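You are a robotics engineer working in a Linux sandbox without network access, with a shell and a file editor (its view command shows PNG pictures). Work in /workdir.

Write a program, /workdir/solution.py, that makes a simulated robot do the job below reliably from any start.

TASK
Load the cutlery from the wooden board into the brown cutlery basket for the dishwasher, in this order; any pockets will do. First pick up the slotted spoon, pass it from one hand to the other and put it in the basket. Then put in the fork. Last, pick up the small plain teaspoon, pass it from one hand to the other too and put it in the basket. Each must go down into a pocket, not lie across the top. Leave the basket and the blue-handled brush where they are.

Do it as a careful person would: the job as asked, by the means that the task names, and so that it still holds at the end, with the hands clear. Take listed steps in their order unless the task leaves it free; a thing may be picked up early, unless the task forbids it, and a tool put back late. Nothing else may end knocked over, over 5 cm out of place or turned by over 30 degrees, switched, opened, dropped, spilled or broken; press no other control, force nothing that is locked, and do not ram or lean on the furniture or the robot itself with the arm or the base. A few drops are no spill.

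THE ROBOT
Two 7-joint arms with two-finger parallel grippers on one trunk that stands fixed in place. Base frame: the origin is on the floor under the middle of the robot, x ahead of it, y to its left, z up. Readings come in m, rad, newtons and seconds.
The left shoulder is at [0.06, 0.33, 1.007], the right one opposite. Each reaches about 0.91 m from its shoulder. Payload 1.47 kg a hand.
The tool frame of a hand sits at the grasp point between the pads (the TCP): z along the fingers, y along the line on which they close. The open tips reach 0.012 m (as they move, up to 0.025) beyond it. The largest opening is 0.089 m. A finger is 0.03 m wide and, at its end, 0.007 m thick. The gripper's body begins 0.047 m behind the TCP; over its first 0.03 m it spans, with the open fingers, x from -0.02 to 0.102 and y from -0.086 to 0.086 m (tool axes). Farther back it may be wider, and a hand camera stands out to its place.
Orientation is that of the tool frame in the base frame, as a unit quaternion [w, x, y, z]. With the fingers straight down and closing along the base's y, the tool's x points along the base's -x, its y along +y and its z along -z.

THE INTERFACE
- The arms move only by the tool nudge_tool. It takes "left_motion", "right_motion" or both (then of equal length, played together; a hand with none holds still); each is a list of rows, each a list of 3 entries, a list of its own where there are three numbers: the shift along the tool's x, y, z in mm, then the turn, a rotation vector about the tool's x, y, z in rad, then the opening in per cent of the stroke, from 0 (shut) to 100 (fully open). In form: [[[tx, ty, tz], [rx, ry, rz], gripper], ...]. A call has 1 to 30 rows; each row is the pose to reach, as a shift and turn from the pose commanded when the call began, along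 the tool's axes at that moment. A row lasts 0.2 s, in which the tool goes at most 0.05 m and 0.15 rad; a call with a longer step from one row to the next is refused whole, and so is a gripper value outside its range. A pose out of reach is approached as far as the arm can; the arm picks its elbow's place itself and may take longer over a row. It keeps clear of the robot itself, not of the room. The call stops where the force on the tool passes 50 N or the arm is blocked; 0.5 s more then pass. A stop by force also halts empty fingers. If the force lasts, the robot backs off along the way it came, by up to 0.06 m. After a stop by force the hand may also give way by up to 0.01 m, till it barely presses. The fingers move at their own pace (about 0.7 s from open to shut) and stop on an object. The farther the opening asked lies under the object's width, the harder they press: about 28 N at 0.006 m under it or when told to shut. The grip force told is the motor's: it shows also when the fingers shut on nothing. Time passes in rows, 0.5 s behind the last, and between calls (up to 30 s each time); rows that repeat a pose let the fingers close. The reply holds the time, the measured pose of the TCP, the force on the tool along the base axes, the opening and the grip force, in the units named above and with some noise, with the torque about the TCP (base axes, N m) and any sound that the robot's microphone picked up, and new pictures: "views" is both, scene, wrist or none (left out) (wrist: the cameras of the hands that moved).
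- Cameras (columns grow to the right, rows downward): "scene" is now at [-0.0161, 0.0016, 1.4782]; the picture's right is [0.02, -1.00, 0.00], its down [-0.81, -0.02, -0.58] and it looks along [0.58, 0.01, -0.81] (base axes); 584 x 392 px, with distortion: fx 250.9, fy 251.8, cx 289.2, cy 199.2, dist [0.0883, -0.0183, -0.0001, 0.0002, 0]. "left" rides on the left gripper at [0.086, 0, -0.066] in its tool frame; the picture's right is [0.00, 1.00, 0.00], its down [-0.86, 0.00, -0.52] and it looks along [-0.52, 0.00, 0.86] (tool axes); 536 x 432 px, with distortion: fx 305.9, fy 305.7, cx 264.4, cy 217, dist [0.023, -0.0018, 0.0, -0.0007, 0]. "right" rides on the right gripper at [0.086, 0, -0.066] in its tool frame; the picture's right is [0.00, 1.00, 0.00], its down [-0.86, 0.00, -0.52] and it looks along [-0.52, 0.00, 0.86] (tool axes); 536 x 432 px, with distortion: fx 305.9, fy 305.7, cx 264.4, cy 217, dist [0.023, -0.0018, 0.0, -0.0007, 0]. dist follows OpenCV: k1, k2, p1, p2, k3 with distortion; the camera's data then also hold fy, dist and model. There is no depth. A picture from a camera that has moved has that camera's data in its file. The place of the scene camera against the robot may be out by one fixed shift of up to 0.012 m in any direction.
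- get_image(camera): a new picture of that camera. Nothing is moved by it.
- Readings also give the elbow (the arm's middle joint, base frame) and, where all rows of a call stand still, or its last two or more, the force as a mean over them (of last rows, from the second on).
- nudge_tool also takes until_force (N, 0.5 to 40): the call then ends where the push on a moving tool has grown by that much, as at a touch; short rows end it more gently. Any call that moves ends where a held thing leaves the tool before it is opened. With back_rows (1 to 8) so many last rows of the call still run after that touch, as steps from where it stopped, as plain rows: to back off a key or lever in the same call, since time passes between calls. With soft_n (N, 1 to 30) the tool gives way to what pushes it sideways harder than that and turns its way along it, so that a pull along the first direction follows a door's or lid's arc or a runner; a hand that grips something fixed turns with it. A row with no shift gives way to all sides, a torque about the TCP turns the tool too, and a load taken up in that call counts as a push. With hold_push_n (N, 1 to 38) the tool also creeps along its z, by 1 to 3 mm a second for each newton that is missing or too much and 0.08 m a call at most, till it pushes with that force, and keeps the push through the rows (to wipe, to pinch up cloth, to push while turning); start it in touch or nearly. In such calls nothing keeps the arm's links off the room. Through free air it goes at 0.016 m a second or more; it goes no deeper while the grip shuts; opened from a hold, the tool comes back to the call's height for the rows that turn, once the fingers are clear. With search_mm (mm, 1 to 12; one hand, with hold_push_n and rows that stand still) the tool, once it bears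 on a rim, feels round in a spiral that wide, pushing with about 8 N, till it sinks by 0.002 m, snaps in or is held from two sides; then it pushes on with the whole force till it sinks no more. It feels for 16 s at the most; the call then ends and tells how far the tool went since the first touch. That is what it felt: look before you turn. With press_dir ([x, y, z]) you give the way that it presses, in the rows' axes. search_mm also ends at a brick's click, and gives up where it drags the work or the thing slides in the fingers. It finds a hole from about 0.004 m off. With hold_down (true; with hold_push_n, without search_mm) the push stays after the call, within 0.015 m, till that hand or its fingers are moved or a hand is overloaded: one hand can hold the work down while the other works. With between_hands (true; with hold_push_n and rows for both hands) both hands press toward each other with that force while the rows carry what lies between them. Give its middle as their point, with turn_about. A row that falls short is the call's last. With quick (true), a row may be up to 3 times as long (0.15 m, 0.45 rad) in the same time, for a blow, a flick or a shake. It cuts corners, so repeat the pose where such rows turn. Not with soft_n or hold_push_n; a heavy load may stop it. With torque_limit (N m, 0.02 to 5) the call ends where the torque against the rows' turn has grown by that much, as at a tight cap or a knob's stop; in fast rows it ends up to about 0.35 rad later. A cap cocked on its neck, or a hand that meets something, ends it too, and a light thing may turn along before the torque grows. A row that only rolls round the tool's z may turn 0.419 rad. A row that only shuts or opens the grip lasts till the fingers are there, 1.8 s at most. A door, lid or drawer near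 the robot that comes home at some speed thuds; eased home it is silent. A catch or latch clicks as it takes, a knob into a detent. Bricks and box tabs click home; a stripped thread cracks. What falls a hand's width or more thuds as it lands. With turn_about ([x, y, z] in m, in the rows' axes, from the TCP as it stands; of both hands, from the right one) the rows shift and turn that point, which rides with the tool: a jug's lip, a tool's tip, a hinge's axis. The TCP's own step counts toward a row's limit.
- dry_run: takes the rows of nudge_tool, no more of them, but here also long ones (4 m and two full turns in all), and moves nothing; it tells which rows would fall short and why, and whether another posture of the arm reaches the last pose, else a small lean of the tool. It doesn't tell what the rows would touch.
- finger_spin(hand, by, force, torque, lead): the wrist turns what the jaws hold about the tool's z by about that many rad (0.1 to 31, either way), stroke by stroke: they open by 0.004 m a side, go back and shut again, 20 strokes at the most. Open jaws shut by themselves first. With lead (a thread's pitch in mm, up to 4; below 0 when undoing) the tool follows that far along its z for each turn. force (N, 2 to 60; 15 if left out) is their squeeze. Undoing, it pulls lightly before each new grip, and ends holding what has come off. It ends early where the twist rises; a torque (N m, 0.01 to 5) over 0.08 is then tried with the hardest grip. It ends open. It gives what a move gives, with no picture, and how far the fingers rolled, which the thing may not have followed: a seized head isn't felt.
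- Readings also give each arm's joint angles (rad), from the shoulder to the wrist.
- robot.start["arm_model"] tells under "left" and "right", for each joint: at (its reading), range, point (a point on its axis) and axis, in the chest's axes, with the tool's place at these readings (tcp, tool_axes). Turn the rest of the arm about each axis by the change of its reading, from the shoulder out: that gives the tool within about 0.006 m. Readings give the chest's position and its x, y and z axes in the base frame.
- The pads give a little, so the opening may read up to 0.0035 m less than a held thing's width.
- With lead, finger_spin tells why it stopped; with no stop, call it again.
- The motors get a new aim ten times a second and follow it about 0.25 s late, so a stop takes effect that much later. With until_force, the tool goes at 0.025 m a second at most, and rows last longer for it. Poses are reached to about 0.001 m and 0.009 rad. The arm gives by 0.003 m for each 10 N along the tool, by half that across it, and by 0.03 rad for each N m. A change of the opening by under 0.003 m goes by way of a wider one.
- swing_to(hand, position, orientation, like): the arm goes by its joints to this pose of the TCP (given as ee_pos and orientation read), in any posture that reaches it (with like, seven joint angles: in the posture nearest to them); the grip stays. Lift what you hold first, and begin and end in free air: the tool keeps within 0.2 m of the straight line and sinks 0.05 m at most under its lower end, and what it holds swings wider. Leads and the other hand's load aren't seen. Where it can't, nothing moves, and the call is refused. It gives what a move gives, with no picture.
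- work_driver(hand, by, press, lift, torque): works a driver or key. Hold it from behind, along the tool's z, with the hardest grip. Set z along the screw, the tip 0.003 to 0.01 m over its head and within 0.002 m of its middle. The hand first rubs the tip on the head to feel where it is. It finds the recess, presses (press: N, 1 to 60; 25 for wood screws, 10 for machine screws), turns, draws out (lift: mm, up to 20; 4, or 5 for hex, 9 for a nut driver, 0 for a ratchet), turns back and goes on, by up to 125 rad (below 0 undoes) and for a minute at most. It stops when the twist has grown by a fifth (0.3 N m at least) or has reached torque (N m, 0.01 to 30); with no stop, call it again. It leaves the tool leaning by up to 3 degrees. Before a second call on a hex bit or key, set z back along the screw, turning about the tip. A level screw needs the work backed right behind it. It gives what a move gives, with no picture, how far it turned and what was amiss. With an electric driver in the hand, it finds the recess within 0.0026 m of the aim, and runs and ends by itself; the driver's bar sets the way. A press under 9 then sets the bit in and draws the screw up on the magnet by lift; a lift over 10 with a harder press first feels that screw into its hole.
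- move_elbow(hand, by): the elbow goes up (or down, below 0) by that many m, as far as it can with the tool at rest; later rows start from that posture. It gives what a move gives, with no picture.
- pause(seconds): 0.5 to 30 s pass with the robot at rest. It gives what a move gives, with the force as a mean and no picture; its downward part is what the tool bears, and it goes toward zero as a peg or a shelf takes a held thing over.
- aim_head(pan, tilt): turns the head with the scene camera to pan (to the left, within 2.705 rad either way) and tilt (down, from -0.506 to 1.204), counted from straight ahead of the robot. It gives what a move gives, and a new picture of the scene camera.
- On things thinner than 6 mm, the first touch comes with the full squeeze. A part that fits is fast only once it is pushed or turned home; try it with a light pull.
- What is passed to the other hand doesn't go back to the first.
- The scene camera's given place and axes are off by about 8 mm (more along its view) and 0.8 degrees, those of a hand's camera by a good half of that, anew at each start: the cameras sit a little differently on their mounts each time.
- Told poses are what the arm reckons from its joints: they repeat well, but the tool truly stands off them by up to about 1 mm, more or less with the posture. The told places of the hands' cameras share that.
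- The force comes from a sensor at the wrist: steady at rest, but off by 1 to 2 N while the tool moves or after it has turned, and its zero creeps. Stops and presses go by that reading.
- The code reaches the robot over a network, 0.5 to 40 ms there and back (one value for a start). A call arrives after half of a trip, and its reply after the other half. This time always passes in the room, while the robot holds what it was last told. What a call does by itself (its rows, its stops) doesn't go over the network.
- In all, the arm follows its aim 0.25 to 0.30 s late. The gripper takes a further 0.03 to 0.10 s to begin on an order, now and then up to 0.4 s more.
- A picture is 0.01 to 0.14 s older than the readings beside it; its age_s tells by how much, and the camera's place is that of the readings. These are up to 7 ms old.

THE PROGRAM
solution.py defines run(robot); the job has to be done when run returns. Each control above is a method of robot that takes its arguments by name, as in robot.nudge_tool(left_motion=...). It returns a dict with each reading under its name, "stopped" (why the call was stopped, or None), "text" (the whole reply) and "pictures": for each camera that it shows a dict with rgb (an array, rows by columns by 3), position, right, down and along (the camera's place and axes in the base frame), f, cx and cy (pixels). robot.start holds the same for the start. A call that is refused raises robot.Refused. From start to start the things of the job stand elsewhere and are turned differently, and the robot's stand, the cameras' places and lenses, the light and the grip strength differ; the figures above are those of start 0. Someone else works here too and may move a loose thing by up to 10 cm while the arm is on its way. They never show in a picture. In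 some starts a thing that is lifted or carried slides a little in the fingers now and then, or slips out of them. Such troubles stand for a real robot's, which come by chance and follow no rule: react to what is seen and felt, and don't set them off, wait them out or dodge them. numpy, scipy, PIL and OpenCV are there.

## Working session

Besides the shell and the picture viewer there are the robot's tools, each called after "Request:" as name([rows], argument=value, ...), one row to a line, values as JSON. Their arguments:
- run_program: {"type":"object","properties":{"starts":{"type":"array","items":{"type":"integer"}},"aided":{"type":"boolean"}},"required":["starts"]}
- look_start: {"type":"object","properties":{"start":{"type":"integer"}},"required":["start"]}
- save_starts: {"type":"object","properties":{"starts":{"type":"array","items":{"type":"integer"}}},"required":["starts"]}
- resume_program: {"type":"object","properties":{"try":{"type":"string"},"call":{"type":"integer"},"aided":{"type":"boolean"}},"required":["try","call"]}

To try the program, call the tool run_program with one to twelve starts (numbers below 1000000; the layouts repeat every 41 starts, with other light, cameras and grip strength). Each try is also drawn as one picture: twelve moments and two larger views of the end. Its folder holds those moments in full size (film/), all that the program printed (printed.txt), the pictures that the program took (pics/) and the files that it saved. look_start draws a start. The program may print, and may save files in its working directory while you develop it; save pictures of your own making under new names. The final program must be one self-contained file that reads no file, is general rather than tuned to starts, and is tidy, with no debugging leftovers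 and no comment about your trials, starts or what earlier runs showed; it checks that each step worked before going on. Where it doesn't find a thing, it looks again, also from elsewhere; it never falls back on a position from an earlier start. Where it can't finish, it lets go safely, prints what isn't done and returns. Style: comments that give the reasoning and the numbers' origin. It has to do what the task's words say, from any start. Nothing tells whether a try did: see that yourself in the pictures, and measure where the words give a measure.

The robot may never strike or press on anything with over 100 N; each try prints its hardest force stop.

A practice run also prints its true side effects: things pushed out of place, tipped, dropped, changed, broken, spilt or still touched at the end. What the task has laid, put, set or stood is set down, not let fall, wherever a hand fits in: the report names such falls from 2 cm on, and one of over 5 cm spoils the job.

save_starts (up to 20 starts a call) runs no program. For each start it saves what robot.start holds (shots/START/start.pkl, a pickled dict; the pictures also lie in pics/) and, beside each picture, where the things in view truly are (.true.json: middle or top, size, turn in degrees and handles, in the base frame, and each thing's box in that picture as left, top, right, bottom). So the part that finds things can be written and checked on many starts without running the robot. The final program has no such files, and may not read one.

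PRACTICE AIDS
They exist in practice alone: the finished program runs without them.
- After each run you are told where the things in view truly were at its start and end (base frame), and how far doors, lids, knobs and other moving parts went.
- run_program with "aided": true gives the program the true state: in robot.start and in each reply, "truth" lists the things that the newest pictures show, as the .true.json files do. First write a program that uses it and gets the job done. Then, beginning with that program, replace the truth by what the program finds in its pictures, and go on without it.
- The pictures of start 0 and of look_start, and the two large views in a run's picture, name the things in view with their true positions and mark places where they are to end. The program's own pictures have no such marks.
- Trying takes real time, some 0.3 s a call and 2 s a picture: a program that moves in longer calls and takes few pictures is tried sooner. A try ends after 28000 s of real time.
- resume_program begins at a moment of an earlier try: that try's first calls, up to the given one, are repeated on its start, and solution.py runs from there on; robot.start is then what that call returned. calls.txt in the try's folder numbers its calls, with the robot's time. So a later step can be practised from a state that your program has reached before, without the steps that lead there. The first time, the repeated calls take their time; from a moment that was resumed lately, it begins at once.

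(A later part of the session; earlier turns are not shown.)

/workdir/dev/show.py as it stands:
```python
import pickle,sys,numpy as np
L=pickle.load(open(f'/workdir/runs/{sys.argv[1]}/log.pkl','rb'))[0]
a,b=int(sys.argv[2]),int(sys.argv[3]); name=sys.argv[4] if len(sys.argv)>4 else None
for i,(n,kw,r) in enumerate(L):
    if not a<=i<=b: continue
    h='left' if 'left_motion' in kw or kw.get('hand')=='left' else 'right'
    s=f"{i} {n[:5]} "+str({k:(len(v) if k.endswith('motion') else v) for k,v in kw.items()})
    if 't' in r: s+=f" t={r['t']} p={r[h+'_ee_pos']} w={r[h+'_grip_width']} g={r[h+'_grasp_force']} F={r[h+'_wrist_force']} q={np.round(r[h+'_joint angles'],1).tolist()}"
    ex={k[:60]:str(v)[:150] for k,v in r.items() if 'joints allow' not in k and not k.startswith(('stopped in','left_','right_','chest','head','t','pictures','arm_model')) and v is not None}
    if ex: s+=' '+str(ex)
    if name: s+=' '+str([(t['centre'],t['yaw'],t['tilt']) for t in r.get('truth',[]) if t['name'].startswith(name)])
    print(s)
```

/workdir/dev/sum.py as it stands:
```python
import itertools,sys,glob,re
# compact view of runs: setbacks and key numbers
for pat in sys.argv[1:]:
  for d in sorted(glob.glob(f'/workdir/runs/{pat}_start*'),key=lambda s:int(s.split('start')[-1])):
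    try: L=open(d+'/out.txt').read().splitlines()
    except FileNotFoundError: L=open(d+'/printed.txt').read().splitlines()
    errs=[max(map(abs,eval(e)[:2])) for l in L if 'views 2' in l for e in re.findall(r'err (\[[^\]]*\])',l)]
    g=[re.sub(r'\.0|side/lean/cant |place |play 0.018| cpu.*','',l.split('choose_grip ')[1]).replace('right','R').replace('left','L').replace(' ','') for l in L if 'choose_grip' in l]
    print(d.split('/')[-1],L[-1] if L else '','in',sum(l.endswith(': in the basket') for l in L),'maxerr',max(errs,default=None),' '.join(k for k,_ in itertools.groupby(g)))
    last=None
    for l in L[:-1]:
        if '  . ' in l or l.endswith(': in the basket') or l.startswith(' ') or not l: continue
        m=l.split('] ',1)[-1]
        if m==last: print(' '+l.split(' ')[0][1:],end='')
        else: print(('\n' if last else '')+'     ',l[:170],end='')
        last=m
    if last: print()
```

Request:
run_program(starts=[2,7,42,8,11,12,13,14], aided=true)

```text
start 2: the program ran to its end; ended at 264 s after 155 calls; force stops 0; side effects: none; picture: runs/016_start2/film.png
truly, at the start (base frame, m): slotted spoon middle [0.634, -0.009, 0.89], turned 141.0 degrees; cutlery basket middle [0.565, 0.465, 0.934], turned 156.0 degrees; fork middle [0.526, 0.124, 0.889], turned 16.0 degrees; teaspoon middle [0.67, -0.119, 0.887], turned 0.0 degrees; large wooden board middle [0.69, -0.109, 0.874], turned -90.0 degrees
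truly, at the end (base frame, m): slotted spoon middle [0.566, 0.401, 0.949], turned 44.0 degrees; cutlery basket middle [0.565, 0.465, 0.934], turned 156.0 degrees; fork middle [0.577, 0.622, 0.945], turned 157.0 degrees; teaspoon middle [0.553, 0.293, 0.933], turned 93.0 degrees
truly, parts that move: top bench drawer unit drawer slides from 0 (shut) to 475 (open) mm: 0 at the start, 0 to 0 on the way, 0 at the end; left bench cupboard door turns from 0 (shut) to 108 (open) degrees: 0 at the start, 0 to 0 on the way, 0 at the end; second bench drawer unit drawer slides from 0 (shut) to 475 (open) mm: 0 at the start, 0 to 0 on the way, 0 at the end

start 7: the program ran to its end; ended at 490 s after 283 calls; force stops 0; side effects: none; picture: runs/016_start7/film.png
truly, at the start (base frame, m): slotted spoon middle [0.451, -0.023, 0.89], turned -170.0 degrees; cutlery basket middle [0.564, 0.339, 0.934], turned 142.0 degrees; fork middle [0.562, 0.051, 0.89], turned 178.0 degrees; teaspoon middle [0.57, -0.187, 0.887], turned 0.0 degrees
truly, at the end (base frame, m): slotted spoon middle [0.544, 0.209, 0.96], turned -164.0 degrees; cutlery basket middle [0.564, 0.339, 0.934], turned 142.0 degrees; fork middle [0.546, 0.401, 0.945], turned 144.0 degrees; teaspoon middle [0.472, 0.314, 0.937], turned 19.0 degrees
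truly, parts that move: top bench drawer unit drawer slides from 0 (shut) to 475 (open) mm: 0 at the start, 0 to 0 on the way, 0 at the end; left bench cupboard door turns from 0 (shut) to 108 (open) degrees: 0 at the start, 0 to 0 on the way, 0 at the end; belt switch turns from 0 (shut) to 50 (open) degrees: 0 at the start, 0 to 0 on the way, 0 at the end; main switch turns from 0 (shut) to 90 (open) degrees: 0 at the start, 0 to 0 on the way, 0 at the end; red stop button slides from 0 (shut) to 4 (open) mm: -0 at the start, -0 to -0 on the way, -0 at the end; green wash button slides from 0 (shut) to 4 (open) mm: -0 at the start, -0 to -0 on the way, -0 at the end; second bench drawer unit drawer slides from 0 (shut) to 475 (open) mm: 0 at the start, 0 to 0 on the way, 0 at the end

start 42: the program ran to its end; ended at 640 s after 380 calls; force stops 0; side effects: none; picture: runs/016_start42/film.png
truly, at the start (base frame, m): slotted spoon middle [0.605, -0.286, 0.89], turned -178.0 degrees; cutlery basket middle [0.559, 0.111, 0.934], turned 101.0 degrees; fork middle [0.507, -0.093, 0.89], turned 23.0 degrees; teaspoon middle [0.62, -0.35, 0.887], turned 0.0 degrees
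truly, at the end (base frame, m): slotted spoon middle [0.568, 0.18, 0.957], turned -5.0 degrees; cutlery basket middle [0.559, 0.111, 0.934], turned 101.0 degrees; fork middle [0.613, 0.098, 0.958], turned 102.0 degrees; teaspoon middle [0.528, 0.069, 0.935], turned -166.0 degrees
truly, parts that move: right bench cupboard door turns from 0 (shut) to 108 (open) degrees: 0 at the start, 0 to 0 on the way, 0 at the end; top bench drawer unit drawer slides from 0 (shut) to 475 (open) mm: 0 at the start, 0 to 0 on the way, 0 at the end; left bench cupboard door turns from 0 (shut) to 108 (open) degrees: 0 at the start, 0 to 0 on the way, 0 at the end

start 8: the program ran to its end; ended at 225 s after 130 calls; force stops 0; side effects: none; picture: runs/016_start8/film.png
truly, at the start (base frame, m): slotted spoon middle [0.495, 0.07, 0.89], turned -9.0 degrees; cutlery basket middle [0.572, 0.528, 0.934], turned 49.0 degrees; fork middle [0.605, 0.214, 0.89], turned 154.0 degrees; teaspoon middle [0.62, -0.041, 0.887], turned 0.0 degrees
truly, at the end (base frame, m): slotted spoon middle [0.573, 0.466, 0.947], turned -9.0 degrees; cutlery basket middle [0.572, 0.528, 0.934], turned 49.0 degrees; fork middle [0.501, 0.636, 0.957], turned -41.0 degrees; teaspoon middle [0.492, 0.52, 0.941], turned 41.0 degrees
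truly, parts that move: top bench drawer unit drawer slides from 0 (shut) to 475 (open) mm: 0 at the start, 0 to 0 on the way, 0 at the end; left bench cupboard door turns from 0 (shut) to 108 (open) degrees: 0 at the start, 0 to 0 on the way, 0 at the end; second bench drawer unit drawer slides from 0 (shut) to 475 (open) mm: 0 at the start, 0 to 0 on the way, 0 at the end

start 11: the program ran to its end; ended at 291 s after 177 calls; force stops 0; side effects: none; picture: runs/016_start11/film.png
truly, at the start (base frame, m): slotted spoon middle [0.541, -0.198, 0.89], turned 13.0 degrees; cutlery basket middle [0.488, 0.255, 0.934], turned -42.0 degrees; fork middle [0.45, -0.068, 0.89], turned 147.0 degrees; teaspoon middle [0.57, -0.289, 0.887], turned 0.0 degrees
truly, at the end (base frame, m): slotted spoon middle [0.572, 0.27, 0.952], turned -169.0 degrees; cutlery basket middle [0.488, 0.255, 0.934], turned -42.0 degrees; fork middle [0.566, 0.377, 0.959], turned -42.0 degrees; teaspoon middle [0.482, 0.164, 0.933], turned 79.0 degrees
truly, parts that move: right bench cupboard door turns from 0 (shut) to 108 (open) degrees: 0 at the start, 0 to 0 on the way, 0 at the end; top bench drawer unit drawer slides from 0 (shut) to 475 (open) mm: 0 at the start, 0 to 0 on the way, 0 at the end; left bench cupboard door turns from 0 (shut) to 108 (open) degrees: 0 at the start, 0 to 0 on the way, 0 at the end; red stop button slides from 0 (shut) to 4 (open) mm: -0 at the start, -0 to -0 on the way, -0 at the end; second bench drawer unit drawer slides from 0 (shut) to 475 (open) mm: 0 at the start, 0 to 0 on the way, 0 at the end; green wash button slides from 0 (shut) to 4 (open) mm: -0 at the start, -0 to -0 on the way, -0 at the end

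start 12: the program ran to its end; ended at 232 s after 131 calls; force stops 0; side effects: none; picture: runs/016_start12/film.png
truly, at the start (base frame, m): slotted spoon middle [0.589, -0.048, 0.89], turned 178.0 degrees; cutlery basket middle [0.581, 0.311, 0.934], turned -85.0 degrees; fork middle [0.461, -0.033, 0.89], turned 93.0 degrees; teaspoon middle [0.567, -0.22, 0.887], turned 0.0 degrees; large wooden board middle [0.587, -0.21, 0.874], turned -90.0 degrees
truly, at the end (base frame, m): slotted spoon middle [0.543, 0.276, 0.949], turned -136.0 degrees; cutlery basket middle [0.581, 0.311, 0.934], turned -85.0 degrees; fork middle [0.527, 0.329, 0.959], turned -85.0 degrees; teaspoon middle [0.41, 0.353, 0.935], turned -27.0 degrees
truly, parts that move: left bench cupboard door turns from 0 (shut) to 108 (open) degrees: 0 at the start, 0 to 0 on the way, 0 at the end; top bench drawer unit drawer slides from 0 (shut) to 475 (open) mm: 0 at the start, 0 to 0 on the way, 0 at the end; second bench drawer unit drawer slides from 0 (shut) to 475 (open) mm: 0 at the start, 0 to 0 on the way, 0 at the end; right bench cupboard door turns from 0 (shut) to 108 (open) degrees: 0 at the start, 0 to 0 on the way, 0 at the end

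start 13: the program ran to its end; ended at 219 s after 133 calls; force stops 0; side effects: none; picture: runs/016_start13/film.png
truly, at the start (base frame, m): slotted spoon middle [0.657, -0.007, 0.89], turned -147.0 degrees; cutlery basket middle [0.598, 0.453, 0.934], turned 50.0 degrees; fork middle [0.524, 0.131, 0.89], turned -25.0 degrees; teaspoon middle [0.62, -0.12, 0.887], turned 0.0 degrees; large wooden board middle [0.64, -0.11, 0.874], turned -90.0 degrees
truly, at the end (base frame, m): slotted spoon middle [0.571, 0.455, 0.961], turned 172.0 degrees; cutlery basket middle [0.598, 0.453, 0.934], turned 50.0 degrees; fork middle [0.69, 0.346, 0.959], turned 51.0 degrees; teaspoon middle [0.509, 0.601, 0.934], turned -71.0 degrees
truly, parts that move: top bench drawer unit drawer slides from 0 (shut) to 475 (open) mm: 0 at the start, 0 to 0 on the way, 0 at the end; second bench drawer unit drawer slides from 0 (shut) to 475 (open) mm: 0 at the start, 0 to 0 on the way, 0 at the end; belt switch turns from 0 (shut) to 50 (open) degrees: 0 at the start, 0 to 0 on the way, 0 at the end; main switch turns from 0 (shut) to 90 (open) degrees: 0 at the start, 0 to 0 on the way, 0 at the end; left bench cupboard door turns from 0 (shut) to 108 (open) degrees: 0 at the start, 0 to 0 on the way, 0 at the end

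start 14: the program ran to its end; ended at 309 s after 168 calls; force stops 0; side effects: none; picture: runs/016_start14/film.png
truly, at the start (base frame, m): slotted spoon middle [0.679, -0.111, 0.89], turned -175.0 degrees; cutlery basket middle [0.633, 0.431, 0.934], turned 22.0 degrees; fork middle [0.51, 0.025, 0.89], turned -74.0 degrees; teaspoon middle [0.673, -0.17, 0.887], turned 0.0 degrees
truly, at the end (base frame, m): slotted spoon middle [0.662, 0.29, 0.956], turned -175.0 degrees; cutlery basket middle [0.633, 0.431, 0.934], turned 22.0 degrees; fork middle [0.51, 0.025, 0.89], turned -74.0 degrees; teaspoon middle [0.673, -0.17, 0.887], turned 0.0 degrees
truly, parts that move: top bench drawer unit drawer slides from 0 (shut) to 475 (open) mm: 0 at the start, 0 to 0 on the way, 0 at the end; left bench cupboard door turns from 0 (shut) to 108 (open) degrees: 0 at the start, 0 to 0 on the way, 0 at the end; second bench drawer unit drawer slides from 0 (shut) to 475 (open) mm: 0 at the start, 0 to 0 on the way, 0 at the end; red stop button slides from 0 (shut) to 4 (open) mm: -0 at the start, -0 to -0 on the way, -0 at the end; green wash button slides from 0 (shut) to 4 (open) mm: -0 at the start, -0 to -0 on the way, -0 at the end; belt switch turns from 0 (shut) to 50 (open) degrees: 0 at the start, 0 to 0 on the way, 0 at the end; main switch turns from 0 (shut) to 90 (open) degrees: 0 at the start, 0 to 0 on the way, 0 at the end
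```

```bash
cd /workdir && python3 dev/sum.py 016 | cut -c1-250; python3 dev/sl.py 016 -d;  python3 dev/show.py 015_start0 36 45 slot | sed 's/w=.*\[(/[(/' | cut -c1-200
```

```text
016_start2 [155 t=264] END cpu 21 in 3 maxerr 1 R096[0,0,0] L0.15[0,-12,0] R072[0,0,0]
      [78 t=134] fork: it slipped out of the left hand
016_start7 [283 t=490] END cpu 61 in 3 maxerr 2 R096[180,0,0] R096[0,0,0] L0.15[180,12,0]play009 R072[0,0,0]
      [42 t=62] slotted spoon: it slipped out of the right hand 83
      [157 t=279] fork: it slipped out of the left hand
      [207 t=367] fork: it fell over the basket and lies nowhere else, so it should be in
      [230 t=400] teaspoon: it slipped out of the right hand
016_start8 [130 t=225] END cpu 16 in 3 maxerr 2 R096[0,0,0] L0.15[180,0,0] R072[0,0,0]
016_start11 [177 t=291] END cpu 25 in 3 maxerr 2 R096[0,0,0] L0.15[180,12,0] L0.15[180,12,0]play009 L0.15[180,12,0] R072[0,0,0]
      [75 t=123] fork: the left hand shut on nothing
      [125 t=201] teaspoon: it slipped out of the right hand
016_start12 [131 t=232] END cpu 15 in 3 maxerr 2 R096[0,0,0] L0.15[180,12,0] R072[0,0,0]
016_start13 [133 t=220] END cpu 14 in 3 maxerr 1 R096[180,12,0] L0.15[0,-12,0] R072[0,0,0]
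016_start14 [168 t=309] END cpu 80 in 1 maxerr 3 R096[180,12,0] L024[0,12,0] L024[0,0,0] L024[0,12,0]play009 L048[0,12,0]
      [52 t=86] slotted spoon: it slipped out of the left hand
      [79 t=137] slotted spoon: the left hand shut on nothing 93
      [112 t=192] slotted spoon: it slipped out of the left hand
      [161 t=282] slotted spoon: it fell over the basket and lies nowhere else, so it should be in
      [166 t=292] fork: found no way to grip it 166 166 166 166 166 166 166 166 166 166 166
      [168 t=309] Not done: loading the fork, the teaspoon
016_start42 [380 t=640] END cpu 89 in 3 maxerr 3 R096[180,0,0] R096[180,12,0] R0.15[0,-12,0] R072[0,0,0] L072[0,40,0] L05[0,55,0] L03[0,55,0] L072[0,0,10] L05[0,55,0] L03[0,55,0] L072[0,0,0] L04[0,55,0]
      [42 t=65] slotted spoon: it slipped out of the right hand
      [136 t=216] teaspoon: it slipped out of the right hand 169
      [210 t=337] teaspoon: it slipped out of the left hand
      [248 t=406] teaspoon: it lay awkwardly, and has been laid down anew
      [263 t=436] teaspoon: it slipped out of the left hand
      [296 t=492] teaspoon: it lay awkwardly, and has been laid down anew
      [317 t=530] teaspoon: it slipped out of the left hand
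      [352 t=583] teaspoon: it lay awkwardly, and has been laid down anew
016_start11 r122t w7>7 SLIP@125 1-6s
016_start14 l46s w3>3 SLIP@52 7-10s | l107s w18>18 SLIP@112 6-10s
016_start2 l75f w22>22 SLIP@78 1-3s | l101f w22>22 DRIFT[-1  1  5] ok25s
016_start42 r39s w11>11 SLIP@42 1-3s | r133t w6>6 SLIP@136 1-5s | r166t w6>6 SLIP@169 1-4s | l204t w4>4 SLIP@210 8-10s | l260t w8>8 SLIP@263 1-8s | l314t w9>8 DRIFT[-27  11  13] gmin0 SLIP@317 1-2s
016_start7 r39s w11>11 DRIFT[ 6  1 28] gmin0 SLIP@42 1-2s | r80s w11>11 SLIP@83 1-8s | l122s w3>3 DRIFT[-3  1  7] ok24s | l150f w22>22 SLIP@157 16-23s | r227t w6>6 SLIP@230 1-5s
36 get_i {'camera': 'right'} [([0.456, -0.289, 0.89], -34.0, 0)]
37 dry_r {'right_motion': 8} {'every row is in reach': ''} [([0.456, -0.289, 0.89], -34.0, 0)]
38 nudge {'right_motion': 8} t=64.5 p=[0.4163, -0.2336, 1.0001] [([0.456, -0.289, 0.89], -34.0, 0)]
39 get_i {'camera': 'right'} [([0.456, -0.289, 0.89], -34.0, 0)]
40 dry_r {'right_motion': 8} {'every row is in reach': ''} [([0.456, -0.289, 0.89], -34.0, 0)]
41 nudge {'right_motion': 8} t=70.0 p=[0.4554, -0.2891, 0.9382] [([0.496, -0.299, 0.89], -34.0, 1)]
42 get_i {'camera': 'right'} [([0.5, -0.3, 0.89], -33.0, 1)]
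43 nudge {'right_motion': 5, 'until_force': 3} t=71.6 p=[0.456, -0.2886, 0.916] [([0.522, -0.305, 0.89], -31.0, 0)]
44 nudge {'right_motion': 8, 'until_force': 3} t=73.0 p=[0.4565, -0.2885, 0.9103] [([0.523, -0.305, 0.89], -31.0, 0)]
45 nudge {'right_motion': 5} t=74.9 p=[0.4565, -0.2885, 0.9103] [([0.522, -0.305, 0.89], -31.0, 0)]
```

```bash
cd /workdir; wc -l src/*.py dev/*.py; cat src/00_head.py src/10_geometry.py src/20_things.py
```

```text
    83 src/10_geometry.py
   187 src/20_things.py
   313 src/30_vision.py
   259 src/40_arm.py
   248 src/50_plan.py
   373 src/60_job.py
    10 dev/a1.py
    14 dev/b1.py
    20 dev/b2.py
    20 dev/b3.py
    39 dev/base0.py
    18 dev/c1.py
    45 dev/calib.py
    24 dev/cam.py
     7 dev/data.py
     4 dev/ed.py
    82 dev/harness.py
    12 dev/j1.py
    15 dev/mont.py
    38 dev/p1.py
    80 dev/quick.py
    12 dev/show.py
    28 dev/sl.py
  1463 dev/sol.py
    17 dev/sum.py
    19 dev/t1.py
    23 dev/t2.py
    25 dev/t3.py
    20 dev/t4.py
    29 dev/t5.py
    19 dev/v1.py
    29 dev/v2.py
  3575 total
import heapq
import itertools
from collections import namedtuple
from contextlib import suppress

import cv2
import numpy as np
from numpy.lib.stride_tricks import sliding_window_view
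from numpy.linalg import inv, norm
from scipy.ndimage import maximum_filter1d
from scipy.spatial.distance import cdist
from scipy.spatial.transform import Rotation

# ------------------------------------------------------------------------------------------
# Geometry. A pose is a 4 x 4 matrix; lengths are in m, angles in rad.
# ------------------------------------------------------------------------------------------

X, Y, Z = np.eye(3)
DEG = np.pi / 180
NOTHING = np.zeros((0, 3))


def shift(vector):
    """The pose that shifts by a vector; an array of vectors gives an array of poses."""
    pose = np.zeros(np.shape(vector)[:-1] + (4, 4)) + np.eye(4)
    pose[..., :3, 3] = vector
    return pose


def turn(rotation_vector):
    pose = np.eye(4)
    pose[:3, :3] = cv2.Rodrigues(np.array(rotation_vector, float))[0]
    return pose


def turn_of(pose):
    return Rotation.from_matrix(pose[:3, :3]).as_rotvec()


def yaw_of(vector):
    return np.arctan2(vector[1], vector[0])


def wrap(angle):
    return (angle + np.pi) % (2 * np.pi) - np.pi


def unit(vectors):
    return vectors / np.maximum(norm(vectors, axis=-1, keepdims=True), 1e-9)


def dot(these, those):
    return np.sum(these * those, axis=-1)


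def apply(pose, points):
    return np.asarray(points) @ pose[:3, :3].T + pose[:3, 3]


def along(corners, spacing):
    """Evenly spaced points on the line through the corners."""
    corners = np.asarray(corners, float)
    run = np.r_[0, np.cumsum(norm(np.diff(corners, axis=0), axis=1))]
    at = np.linspace(0, run[-1], int(run[-1] / spacing) + 2)
    return np.column_stack([np.interp(at, run, column) for column in corners.T])


def degrees(*values):
    return np.array(values) * DEG


def fingers_down(yaw, lean=0.0, cant=0.0):
    """The tool's turn with the camera's side toward yaw. A lean tips the fingers to that side,
    a cant tips them along the line on which they close."""
    return turn(Z * yaw) @ turn(X * (np.pi + cant)) @ turn(Y * lean)


def penalty(value, fine, limit):
    """A cost for planning: 0 up to `fine`, 1 at `limit`, and infinite beyond it."""
    part = (value - fine) / (limit - fine)
    return np.where(part > 1, np.inf, np.maximum(part, 0) ** 2)


# ------------------------------------------------------------------------------------------
# The shapes of the things and of the hand.
# ------------------------------------------------------------------------------------------

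class Piece:
    """A piece of cutlery. Its frame lies on the board under the handle's end, x toward the head.

    The profile is in mm, as measured on the piece from above and from the side: the distance from
    the handle's end, half the width there, the height of the edges, and how far the middle sags
    under them."""

    THICKNESS = 0.0025

    def __init__(self, name, to_pass, necks, ends, profile):
        self.name = name
        self.to_pass = to_pass  # whether the task has it go from hand to hand
        self.necks = necks      # where to grip it so that the handle stays free for the other hand
        self.ends = ends        # where to grip it so that the far end reaches down into a pocket
        self.profile = np.array(profile) / 1000
        self.length = self.profile[-1, 0]
        self.middle = self.point(self.length / 2)
        distance, half, height, sag = along(self.profile, 0.003).T
        # Each cross-section as three points: one edge, the middle, the other edge.
        self.sections = np.stack([np.c_[distance, -half, height],
                                  np.c_[distance, 0 * half, height - sag],
                                  np.c_[distance, half, height]], axis=1)
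        self.points = self.sections[::2].reshape(-1, 3)

    def point(self, distance):
        return np.array([distance, 0, np.interp(distance, *self.profile[:, [0, 2]].T)])

    def outline(self, eye):
        """Its outline, anticlockwise as seen from a point of its own frame."""
        across = unit(np.cross(eye - self.middle, X))
        spread, each = self.sections @ across, np.arange(len(self.sections))
        swell = 0.5 * self.THICKNESS * across[2] * Z
        right = self.sections[each, spread.argmin(axis=1)] - swell
        left = self.sections[each, spread.argmax(axis=1)] + swell
        return [np.vstack([right, left[::-1], right[:1]])]


SLOTTED_SPOON = Piece("slotted spoon", True, (0.096, 0.084, 0.106, 0.072), (0.057, 0.048, 0.024), [
    (0, 1, 1.5, 0), (2, 4.7, 1.5, 0), (6, 8, 1.5, 0), (11.5, 9.3, 1.5, 0), (16, 11.7, 1.5, 0),
    (22, 12, 1.6, 0), (30, 11, 2.2, 0), (36, 8.5, 2.7, 0), (42, 7.2, 3.2, 0), (57, 7.8, 4.4, 0),
    (65, 6.8, 5, 0), (73, 5.3, 5.6, 0), (94, 4.2, 7, 0), (110, 3.4, 7.5, 0), (116, 4, 7.4, 0),
    (125, 5.5, 7, 0), (128, 11, 8, 4), (133, 16.5, 9.5, 7), (140, 20.7, 11, 10),
    (148, 23.3, 12.7, 12), (157, 24, 14.5, 13), (166, 22.8, 16.2, 12), (174, 19.8, 17.8, 10),
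    (181, 14.5, 18.8, 7), (186, 8, 19.3, 3), (188, 2, 19.5, 0)])
FORK = Piece("fork", False, (0.085, 0.070), (0.150, 0.140, 0.032), [
    (0, 1, 1.5, 0), (1.5, 3, 1.5, 0), (5, 5.5, 1.4, 0), (12, 6.4, 1.2, 0), (22, 6.6, 2, 0),
    (35, 6.1, 3.4, 0), (53, 4.9, 5.4, 0), (67, 3.8, 7, 0), (87, 2.8, 9.3, 0), (100, 2.5, 9.8, 0),
    (107, 2.5, 8, 0), (112, 3.2, 5.5, 0), (116, 6.5, 3.8, 0), (121, 10.5, 2, 0),
    (126, 11.5, 1.3, 0), (140, 11.2, 3.8, 0), (155, 10.3, 9.6, 0), (171, 8.7, 19, 0)])
TEASPOON = Piece("teaspoon", True, (0.072, 0.064, 0.078), (0.040, 0.030, 0.050), [
    (0, 1, 2.5, 0), (2, 3.3, 2.2, 0), (5, 4.5, 1.8, 0), (10, 4.5, 1.3, 0), (20, 4.1, 2, 0),
    (33, 3.7, 4, 0), (47, 3.1, 6.6, 0), (67, 2.4, 10.5, 0), (80, 2, 12.3, 0), (87, 1.9, 13, 0),
    (94, 3.2, 12.5, 0), (97, 7.5, 11.7, 4), (101, 11, 11, 7), (107, 13.5, 10.2, 8.5),
    (114, 14.3, 9.5, 9), (121, 13.5, 9.6, 8.5), (128, 11.2, 9.7, 7), (134, 8, 9.9, 5),
    (138, 4.8, 10, 2), (140, 2, 10, 0)])
PIECES = (SLOTTED_SPOON, FORK, TEASPOON)  # in the task's order


class Box:
    """An upright box that may taper. Its frame is at the middle of its top, x along its length."""

    def __init__(self, half, foot_half, height):
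        self.half, self.foot_half, self.height = np.array(half), np.array(foot_half), height
        self.corners = np.vstack([rectangle(half)[:4], rectangle(foot_half, -height)[:4]])

    def outline(self, eye):
        """Its outline, anticlockwise as seen from a point of its own frame above it."""
        rays = self.corners - eye
        order = cv2.convexHull(np.float32(rays[:, :2] / -rays[:, 2:]), returnPoints=False)[:, 0]
        return [along(self.corners[[*order, order[0]]], 0.006)]


def rectangle(half, z=0.0):
    """The corners, anticlockwise and back to the first."""
    signs = [(-1, -1), (1, -1), (1, 1), (-1, 1), (-1, -1)]
    return np.array([[sx * half[0], sy * half[1], z] for sx, sy in signs])


# All these sizes are measured on the things themselves.
BOARD = Box((0.2857, 0.2232), (0.2857, 0.2232), 0.012)
BASKET = Box((0.2035, 0.086), (0.193, 0.074), 0.133)
POCKETS = [np.array([x, y, 0]) for x in (-0.144, -0.049, 0.049, 0.144) for y in (-0.037, 0.037)]
POCKET_HALF = np.array([0.045, 0.035])  # free from the rim down to the floor
POCKET_DEPTH = 0.127
BRUSH_HEIGHT = 0.04

# What a hand can meet of the basket: its outer walls, and the tops of the rim and the dividers.
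BASKET_POINTS = np.vstack([along(line, 0.012) for line in [
    *(rectangle(BASKET.half - 0.004, -depth) for depth in (0.025, 0.05, 0.075, 0.1)),
    rectangle(BASKET.half - 0.001), rectangle(BASKET.half - 0.008),
    [(-0.192, 0, -0.006), (0.192, 0, -0.006)],
    *([(x, -0.073, -0.006), (x, 0.073, -0.006)] for x in (-0.098, 0.0, 0.098))]])

STROKE = 0.089
PAD_HALF = 0.015      # half a finger's width, along the tool's x
LINK_RADIUS = 0.07    # of the wrist and the forearm, with 1 cm to spare
EMPTY = 0.0012        # the thinnest hold reads 2.7 mm, and fingers shut on nothing read 0
RELEASE_PLAY = 0.018  # the fingers open by this much to let go


def tip_reach(opening):
    """How far the tips reach beyond the TCP: the fingers swing on links 55 mm long."""
    return np.sqrt(0.055**2 - (opening / 2 - 0.009) ** 2) - 0.0297


def hand_boxes(opening):
    """The hand as boxes in the tool frame, each as its lowest and highest corner.

    From the gripper's data, and from the hand's outline as the other hand's camera shows it."""
    half, tip = opening / 2, tip_reach(opening)
    return np.array([
        ((-PAD_HALF, half, tip - 0.025), (PAD_HALF, half + 0.007, tip)),             # finger tips
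        ((-PAD_HALF, -half - 0.007, tip - 0.025), (PAD_HALF, -half, tip)),
        ((-PAD_HALF, half, tip - 0.055), (PAD_HALF, half + 0.016, tip - 0.018)),     # fingers
        ((-PAD_HALF, -half - 0.016, tip - 0.055), (PAD_HALF, -half, tip - 0.018)),
        ((-0.012, half, -0.08), (0.012, half + 0.052, tip - 0.05)),                  # links
        ((-0.012, -half - 0.052, -0.08), (0.012, -half, tip - 0.05)),
        ((-0.028, -0.053, -0.08), (0.028, 0.053, -0.043)),                           # palm
        ((-0.04, -0.053, -0.29), (0.04, 0.053, -0.08)),                              # body, wrist
        ((-0.06, -0.02, -0.12), (-0.03, 0.02, -0.078)),                              # box behind
        ((0.03, -0.018, -0.125), (0.108, 0.018, -0.06))])                            # camera


def box_points(boxes, count=2):
    """Points that fill the boxes, so many to an edge: 2 gives the corners."""
    parts = np.array(list(itertools.product(np.linspace(0, 1, count), repeat=3)))
    return (boxes[:, :1] + parts * (boxes[:, 1:] - boxes[:, :1])).reshape(-1, 3)


def gap_to_boxes(boxes, points, ample=0.05):
    low, high = boxes[:, 0].min(axis=0) - ample, boxes[:, 1].max(axis=0) + ample
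    points = points[((points > low) & (points < high)).all(axis=1)]
    outside = np.maximum(boxes[:, None, 0] - points, points - boxes[:, None, 1])
    return norm(np.maximum(outside, 0), axis=2).min(initial=ample)


def gap_to_line(start, end, points):
    way = end - start
    part = np.clip((points - start) @ way / (way @ way), 0, 1)
    return norm(points - start - part[:, None] * way, axis=1).min()


class Counter:
    """What the robot knows of the things on the counter."""

    def __init__(self, board, basket):
        self.board, self.basket = board, basket  # their poses
        self.blue, self.brush = 0.0, NOTHING     # a plan of where it is blue, and points over that
        self.lying = {}                          # the pose of each piece that was seen lying
        self.loaded = {}                         # the pocket of each piece in the basket

    @property
    def level(self):
        return self.board[2, 3]

    def ground(self, points):
        """The height of what is under the points: the board, or the counter if all are off it."""
        local = apply(inv(self.board), points)[..., :2]
        on_board = (np.abs(local) < BOARD.half + 0.003).all(axis=-1).any()
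        return self.level - (0 if on_board else BOARD.height)

    def from_basket(self, points):
        """The level vectors to the points from the nearest place of the basket."""
        local = apply(inv(self.basket), points)[..., :2]
        return (local - np.clip(local, -BASKET.half, BASKET.half)) @ self.basket[:3, :2].T

    def obstacles(self, but=None):
        """Points on all that the hands must keep off."""
        points = [apply(self.basket, BASKET_POINTS), self.brush]
        points += [apply(pose, piece.points) for piece, pose in self.lying.items() if piece != but]
        for piece, pocket in self.loaded.items():  # it may stand upright or lean out any way
            for spread, part in ((0.4, 1.0), (1.0, 1.0), (1.4, 0.7)):
                ring = rectangle(spread * POCKET_HALF, part * (piece.length - POCKET_DEPTH))
                points.append(apply(self.basket, POCKETS[pocket] + along(ring, 0.012)))
        return np.vstack(points)

    def skyline(self):
        """The obstacles to fast moves. For these, any pocket may have a piece standing in it."""
        top = max((piece.length - POCKET_DEPTH for piece in self.loaded), default=0)
        lid = BASKET_POINTS[BASKET_POINTS[:, 2] > -0.01][::2] + top * Z
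        return np.vstack([self.obstacles(), apply(self.basket, lid)])

cat: src/00_head.py: No such file or directory
```

```bash
cd /workdir; cat src/60_job.py
```

```text
# ------------------------------------------------------------------------------------------
# The job.
# ------------------------------------------------------------------------------------------

class Job:
    USUAL_LEVEL = 0.9  # of kitchen counters: only the first guess, the board's size tells the rest

    def __init__(self, robot):
        self.robot = robot
        readings = dict(robot.start)
        self.arms = [Arm(robot, side, readings) for side in ("left", "right")]
        self.taker, self.giver = self.arms
        self.counter = None
        self.head_error = np.eye(4)  # takes what the head's camera sees to where the hands' see it
        self.passed = set()          # the pieces that the taker has had from the giver
        self.laid_down = None        # the piece that lies as a hand has laid it
        self.upset = False           # whether a setback has left the hands in doubt

    # -- getting about

    def go(self, arm, pose, opening=None):
        arm.travel(pose, self.counter.level, self.counter.skyline(), opening)

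    def park(self, arm):
        """Take a hand up and out to its own side, away from the counter and the head's view."""
        pose = shift(arm.shoulder + [0.22, 0.2 * np.sign(arm.shoulder[1]), 0.2]) @ fingers_down(0)
        if norm(arm.pose - pose) < 0.03:
            return
        if self.counter:
            self.go(arm, pose)
        else:  # nothing has been seen yet, so it keeps over the height of a basket
            arm.travel(pose, self.USUAL_LEVEL + BASKET.height, NOTHING)
        arm.unwind()

    def go_alone(self, arm, pose, opening=None):
        for other in self.arms:
            if other is not arm or (abs(arm.joints[2]) > 2.2 and not arm.piece):
                self.park(other)
        self.go(arm, pose, opening)

    # -- looking

    def look(self, arms, points, distances, like=None, eye_cost=lambda eye: 0):
        """A picture of the points, by whichever of the arms has the best view."""
        arm, pose = cheapest(merged(
            viewpoints(arm, self.counter, points, distances, arm.pose if like is None else like,
                       eye_cost) for arm in arms), "look there")
        self.go_alone(arm, pose, None if arm.piece else STROKE)
        return arm.camera.picture()

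    def head_picture(self, reply):
        data = reply["pictures"]["scene"]
        return Picture(data, self.head_error @ told_pose(data), colour_cast(data["rgb"], 1.0))

    def glance(self):
        """The rough poses of the board and the basket, from the head's camera."""
        for arm in self.arms:
            self.park(arm)
        for pan, tilt in ((0, 0.85), (0.5, 0.85), (-0.5, 0.85), (0, 0.6), (0.9, 0.7), (-0.9, 0.7)):
            picture = self.head_picture(self.robot.aim_head(pan=pan, tilt=tilt))
            ahead = np.array([0.6, 0, self.USUAL_LEVEL])  # 0.9 m around this is all within reach
            board, board_seen = find_box(BOARD, picture, picture.wood(), ahead, 0.9, 0.04)
            ahead[2] = board[2, 3] - BOARD.height + BASKET.height
            basket, basket_seen = find_box(BASKET, picture, picture.basket(), ahead, 0.9, 0.01)
            if min(board_seen, basket_seen) > 0.55:
                return board, basket
        raise Setback("did not find the board and the basket")

    def survey(self):
        """Find everything. The hand that is nearer to the basket is the one to take."""
        board, basket = self.glance()
        self.counter = counter = Counter(board, basket)
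        self.taker, self.giver = sorted(self.arms,
                                        key=lambda arm: arm.shoulder @ (board - basket)[:3, 3])
        pictures = [self.view_board(arm) for arm in (self.giver, self.taker)]
        counter.board, seen = fit(BOARD.outline, board, [(p, p.wood()) for p in pictures],
                                  (0.03, 0.03, 0.03, 0, 0, 0.1), reach=30)
        if seen < 0.25:
            raise Setback("the hands' cameras did not make out the board's edges")
        self.measure_basket()
        self.head_error = counter.basket @ inv(basket) @ self.head_error
        self.note_pieces(pictures[:1], counter.board[:3, 3], 0.35)

    def view_board(self, arm):
        """A picture of the whole board, with the hand's camera calibrated."""
        board = self.counter.board
        picture = self.look([arm], apply(board, along(rectangle(BOARD.half), 0.04)), (0.43, 0.5))
        tool = arm.pose
        # A finger that stood against the dark floor shows in a closer look at the board.
        for part in (0.5, 0.25, 0.7):
            if not arm.camera.calibrated:
                spots = apply(board, np.outer([part, -part], BOARD.half[0] * X))
                nearer = min(spots, key=lambda spot: norm(spot - arm.shoulder))
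                self.look([arm], nearer[None], (0.2, 0.26))
        if not arm.camera.calibrated:
            raise Setback(f"the {arm.side} hand's camera did not make out the fingers")
        picture.pose = tool @ arm.camera.mount
        return picture

    def measure_basket(self):
        """Find the basket anew, from above, and return the picture."""
        counter = self.counter
        rim = apply(counter.basket, along(rectangle(BASKET.half + 0.04), 0.03))
        centre = np.r_[counter.basket[:2, 3], counter.level - BOARD.height + BASKET.height]
        for distances in ((0.3, 0.35, 0.4), (0.45, 0.5), (0.26,)):
            picture = self.look([self.holder() or self.taker], rim, distances)
            basket, seen = find_box(BASKET, picture, picture.basket(), centre, 0.4, 0.005)
            if seen > 0.5:
                # It looks the same turned end for end; its pockets keep their numbers.
                counter.basket = basket @ turn(Z * np.pi * (basket[:, 0] @ counter.basket[:, 0] < 0))
                counter.basket[2, 3] = centre[2]
                return picture
        raise Setback("the basket is not where it was")

    def check_basket(self):
        """Make sure with the head's camera, which needs no move, that nobody has moved it."""
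        known, picture = self.counter.basket, self.head_picture(self.robot.get_image(camera="scene"))
        evidence = picture.basket()
        basket, seen = find_box(BASKET, picture, evidence, known[:3, 3], 0.4, 0)
        if (norm((basket - known)[:3, 3]) > 0.012
                and seen > agreement(BASKET.outline, known, picture, evidence) + 0.05):
            self.measure_basket()
            if norm((self.counter.basket - known)[:3, 3]) > 0.01:
                raise Postponed("the basket has been moved")

    def note_pieces(self, pictures, centre, within):
        """Note where the pictures show the brush and the pieces; return those pieces."""
        counter = self.counter
        grid, down = plan_grid(counter.board[:3, 3] + BRUSH_HEIGHT * Z, 0.4, 0.006), BRUSH_HEIGHT / 2
        for picture in pictures:
            blue = sample(picture.blue(), picture.project(grid - down * Z))
            counter.blue = np.where(np.isnan(blue), counter.blue, blue)
        counter.brush = grid[counter.blue > 0.5]
        centre = np.r_[centre[:2], counter.ground(centre) + 0.008]  # a flat piece's mean height
        found = find_pieces([piece for piece in PIECES if piece not in counter.loaded],
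                            [(picture, picture.steel(counter)) for picture in pictures],
                            centre, within)
        counter.lying.update(found)
        return found

    def examine(self, piece, arms, like=None):
        """Measure how a piece lies, from two close views, one from either side of it.

        Returns how far that is from what was known of it."""
        counter, lying = self.counter, self.counter.lying[piece]
        points, pictures = apply(lying, piece.points), []

        def bearing(eye):
            return np.arctan2(np.cross(lying[:3, 0], eye - lying[:3, 3])[2], eye[2] - lying[2, 3])

        def eye_cost(eye):
            parallax = np.array([abs(bearing(eye) - bearing(p.pose[:3, 3])) for p in pictures])
            return 3 * behind_basket(counter, points, eye) + 2 * penalty(parallax, 0.4, 0).sum()

        for _ in range(2):
            pictures.append(self.look(arms, points, (0.22, 0.28, 0.35), like, eye_cost))
        del counter.lying[piece]
        if piece not in self.note_pieces(pictures, apply(lying, piece.middle), 0.2):
            raise Setback("it is not where it was")
        return norm(apply(counter.lying[piece], piece.points) - points, axis=1).max()

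    def search_for(self, piece):
        """Look where a piece was lost, then all over the board and round the basket."""
        counter = self.counter
        lost = [arm.lost_at for arm in self.arms if arm.lost_at is not None]
        for spot in (*lost, *apply(counter.board, np.outer([0, 0.2, -0.2], X)),
                     *apply(counter.basket, along(rectangle(BASKET.half + 0.06), 0.25)[:-1])):
            spot = np.r_[spot[:2], counter.level]
            area = plan_grid(spot, 0.16, 0.06).reshape(-1, 3)
            with suppress(Setback):
                picture = self.look(self.arms, area, (0.36, 0.43),
                                    eye_cost=lambda eye: 3 * behind_basket(counter, area, eye))
                if piece in self.note_pieces([picture], spot, 0.35):
                    self.examine(piece, self.arms)  # a shadow or a glint fools one view, not three
                    return
        if not any(norm(counter.from_basket(spot)) < 0.05 for spot in lost):
            raise Setback("it is nowhere to be seen")
        # Steel mirrors the basket's brown, so a piece can hardly be seen inside it.
        print(f"{piece.name}: it fell over the basket and lies nowhere else, so it should be in")
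        counter.loaded[piece] = int(cdist(apply(counter.basket, POCKETS), lost).min(axis=1).argmin())

    # -- picking up and laying down

    def holder(self):
        return next((arm for arm in (self.taker, self.giver) if arm.piece), None)

    def awaits_passing(self, piece):
        return piece.to_pass and piece not in self.passed

    def hands_for(self, piece):
        """The hands that can take the next step with a piece. Once passed, it never goes back."""
        if not piece.to_pass:
            return self.arms
        return [self.giver] if self.awaits_passing(piece) else [self.taker]

    def choose_grip(self, piece):
        """The best arm and grip for a lying piece, and whether they serve for its next step.

        Rather than take that step awkwardly, it is better to lay the piece down anew, once."""
        counter, passing = self.counter, self.awaits_passing(piece)
        places = piece.necks if passing else piece.ends
        least, best, kinds = np.inf if piece is self.laid_down else 2.5, None, set()
        for cost, arm, grip in merged(grips(arm, piece, counter, places)
                                      for arm in self.hands_for(piece)):
            if cost > least - 0.2:
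                break
            kind = (arm, grip.place, grip.side, grip.lean)  # the rest matters little afterward
            if kind not in kinds:
                kinds.add(kind)
                pose, width, _ = pinch(piece, counter, grip)
                hold = inv(pose) @ counter.lying[piece]
                onward = (meetings(arm, self.taker, piece, hold, counter) if passing
                          else lowerings(arm, piece, hold, width, counter, least - cost))
                total = cost + next(onward, [np.inf])[0]
                if total < least:
                    least, best = total, (arm, grip, True)
        self.least = least
        if best:
            return best
        arms = [self.taker] if piece in self.passed else self.arms
        plans = [grips(arm, piece, counter, piece.necks + piece.ends) for arm in arms]
        return (*cheapest(merged(plans), "grip it"), False)

    def pick_up(self, piece):
        counter = self.counter
        arm, grip, serves = self.choose_grip(piece)
        for _ in range(3):
            surprise = self.examine(piece, [arm], pinch(piece, counter, grip)[0])
            if surprise > 0.006:
                arm, grip, serves = self.choose_grip(piece)
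            if surprise < 0.02:
                break
        pose, width, _ = pinch(piece, counter, grip)
        self.go_alone(arm, pose @ shift(-HOVER * Z), width + grip.play)
        self.last_look(arm, piece)
        arm.touch(pose @ shift(-0.012 * Z), force=3) or arm.touch(pose @ shift(0.01 * Z), force=3, step=0.003)
        if (inv(pose) @ arm.pose)[2, 3] < -0.008:  # the board's height is known to 4 mm
            raise Setback("the fingers came down on something")
        arm.take(piece, counter.lying[piece], width,
                 max(tip_reach(width) - tip_reach(arm.opening), 0))
        del counter.lying[piece]
        self.laid_down = self.taker.lost_at = self.giver.lost_at = None
        # The basket's walls lean outward: what lies against them is drawn away as it rises.
        away = min(counter.from_basket(apply(arm.pose, arm.load)), key=norm)
        aside = unit(counter.from_basket(arm.pose[:3, 3])) * max(0.04 - norm(away), 0)
        arm.move(shift(0.03 * Z + aside) @ arm.pose)
        if not serves:
            self.lay_down(arm, 0.02)
            raise Postponed("it lay awkwardly, and has been laid down anew")

    def last_look(self, arm, piece):
        return arm.camera.picture()

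    def lay_down(self, arm, play=0.07):
        """Lay the held piece on the board; it may hang lower than is known, by the play."""
        piece = arm.piece
        arms = [self.giver if self.awaits_passing(piece) else self.taker]
        pose, = cheapest(rests(arm, arms, self.counter, FULL_LEAN * (piece in self.passed)),
                         "lay it down")
        self.go_alone(arm, shift(play * Z) @ pose)
        arm.touch(shift(-0.012 * Z) @ pose, force=3)
        self.counter.lying[piece], self.laid_down = pose @ arm.hold, piece
        self.let_go(arm)

    def let_go(self, arm):
        arm.release()
        with suppress(Setback):  # at the end of its reach the hand may not get all the way
            arm.move(arm.pose @ shift(-TAKE_RUN_UP * Z))

    # -- passing

    def pass_over(self, piece):
        giver, taker = self.giver, self.taker
        if not giver.piece:
            raise Setback("the wrong hand has it")
        giving, relative = cheapest(meetings(giver, taker, piece, giver.hold, self.counter),
                                    "pass it")
        self.go_alone(giver, giving)
        taking = giver.pose @ relative
        self.go(taker, taking @ shift(-TAKE_RUN_UP * Z), TAKE_OPENING)
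        giver.check_hold()
        if taker.touch(taking, force=4):
            raise Setback("the taking hand met something")
        giver.check_hold()
        taker.take(piece, giver.pose @ giver.hold, Piece.THICKNESS)
        giver.release()
        self.passed.add(piece)
        giver.move(giver.pose @ shift(-0.05 * Z))
        taker.check_hold()

    # -- putting in

    def put_in(self, arm):
        counter, piece = self.counter, arm.piece
        pocket, path = cheapest(lowerings(arm, piece, arm.hold, arm.opening, counter), "lower it")
        over, entry, deep, deepest = counter.basket @ path
        self.turn_upright(arm, over)
        self.go_alone(arm, over)
        self.check_basket()
        if norm(arm.pose - over) > 0.03:
            self.go(arm, over)
        if not arm.touch(entry, deep, force=2):
            arm.touch(deepest, shift(-0.012 * Z) @ deepest, force=2, step=0.003)
        # It may have slid out of the fingers by 2 cm, and so reach the floor early. What stops
        # higher up has met something else, and would fall too far.
        if apply(inv(counter.basket) @ arm.pose, arm.load)[:, 2].min() > 0.032 - POCKET_DEPTH:
            arm.barred.append(over)
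            arm.move(entry, over)
            raise Setback("it met something on its way into the pocket")
        arm.release()
        counter.loaded[piece] = pocket
        with suppress(Setback):
            arm.move(shift(0.03 * Z) @ arm.pose @ shift(-0.05 * Z))

    def turn_upright(self, arm, goal):
        """Make the turn for the goal low over the open board, not beside or over the basket."""
        for _, pose in itertools.islice(stagings(arm, goal, self.counter), 1):
            self.go_alone(arm, pose)

    # -- the whole

    def load(self, piece):
        """Take the steps that are still to be taken with a piece."""
        counter = self.counter
        if not (self.holder() or piece in counter.lying or piece in counter.loaded):
            self.search_for(piece)
        if piece in counter.lying:
            self.pick_up(piece)
        if self.holder() and self.awaits_passing(piece):
            self.pass_over(piece)
        if self.holder():
            self.put_in(self.holder())
        self.measure_basket()

    def regroup(self):
        """After a setback, get the hands clear and the piece to where it can be tried again."""
        for arm in self.arms:
            with suppress(Setback):
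                arm.check_hold()
            if not arm.piece and arm.pose[2, 3] < self.counter.level + 0.2:
                self.let_go(arm)
        if self.holder():
            self.lay_down(self.holder())

    def persist(self, name, step, attempts):
        """Try a step until it works; tell whether it did."""
        for _ in range(attempts):
            try:
                if self.upset and self.counter:
                    self.regroup()
                self.upset = False
                step()
                return True
            except (Setback, self.robot.Refused) as setback:
                print(f"{name}: {setback}")
                self.upset |= not isinstance(setback, Postponed)
        return False

    def withdraw(self):
        if self.holder():
            self.lay_down(self.holder())
        for arm in self.arms:
            self.park(arm)


def run(robot):
    job, left_over = Job(robot), list(PIECES)
    if job.persist("looking round", job.survey, 4):
        while left_over and job.persist(left_over[0].name, lambda: job.load(left_over[0]), 12):
            print(f"{left_over.pop(0).name}: in the basket")
    job.persist("withdrawing", job.withdraw, 4)
    if left_over:
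        print("Not done: loading the", ", the ".join(piece.name for piece in left_over))
```

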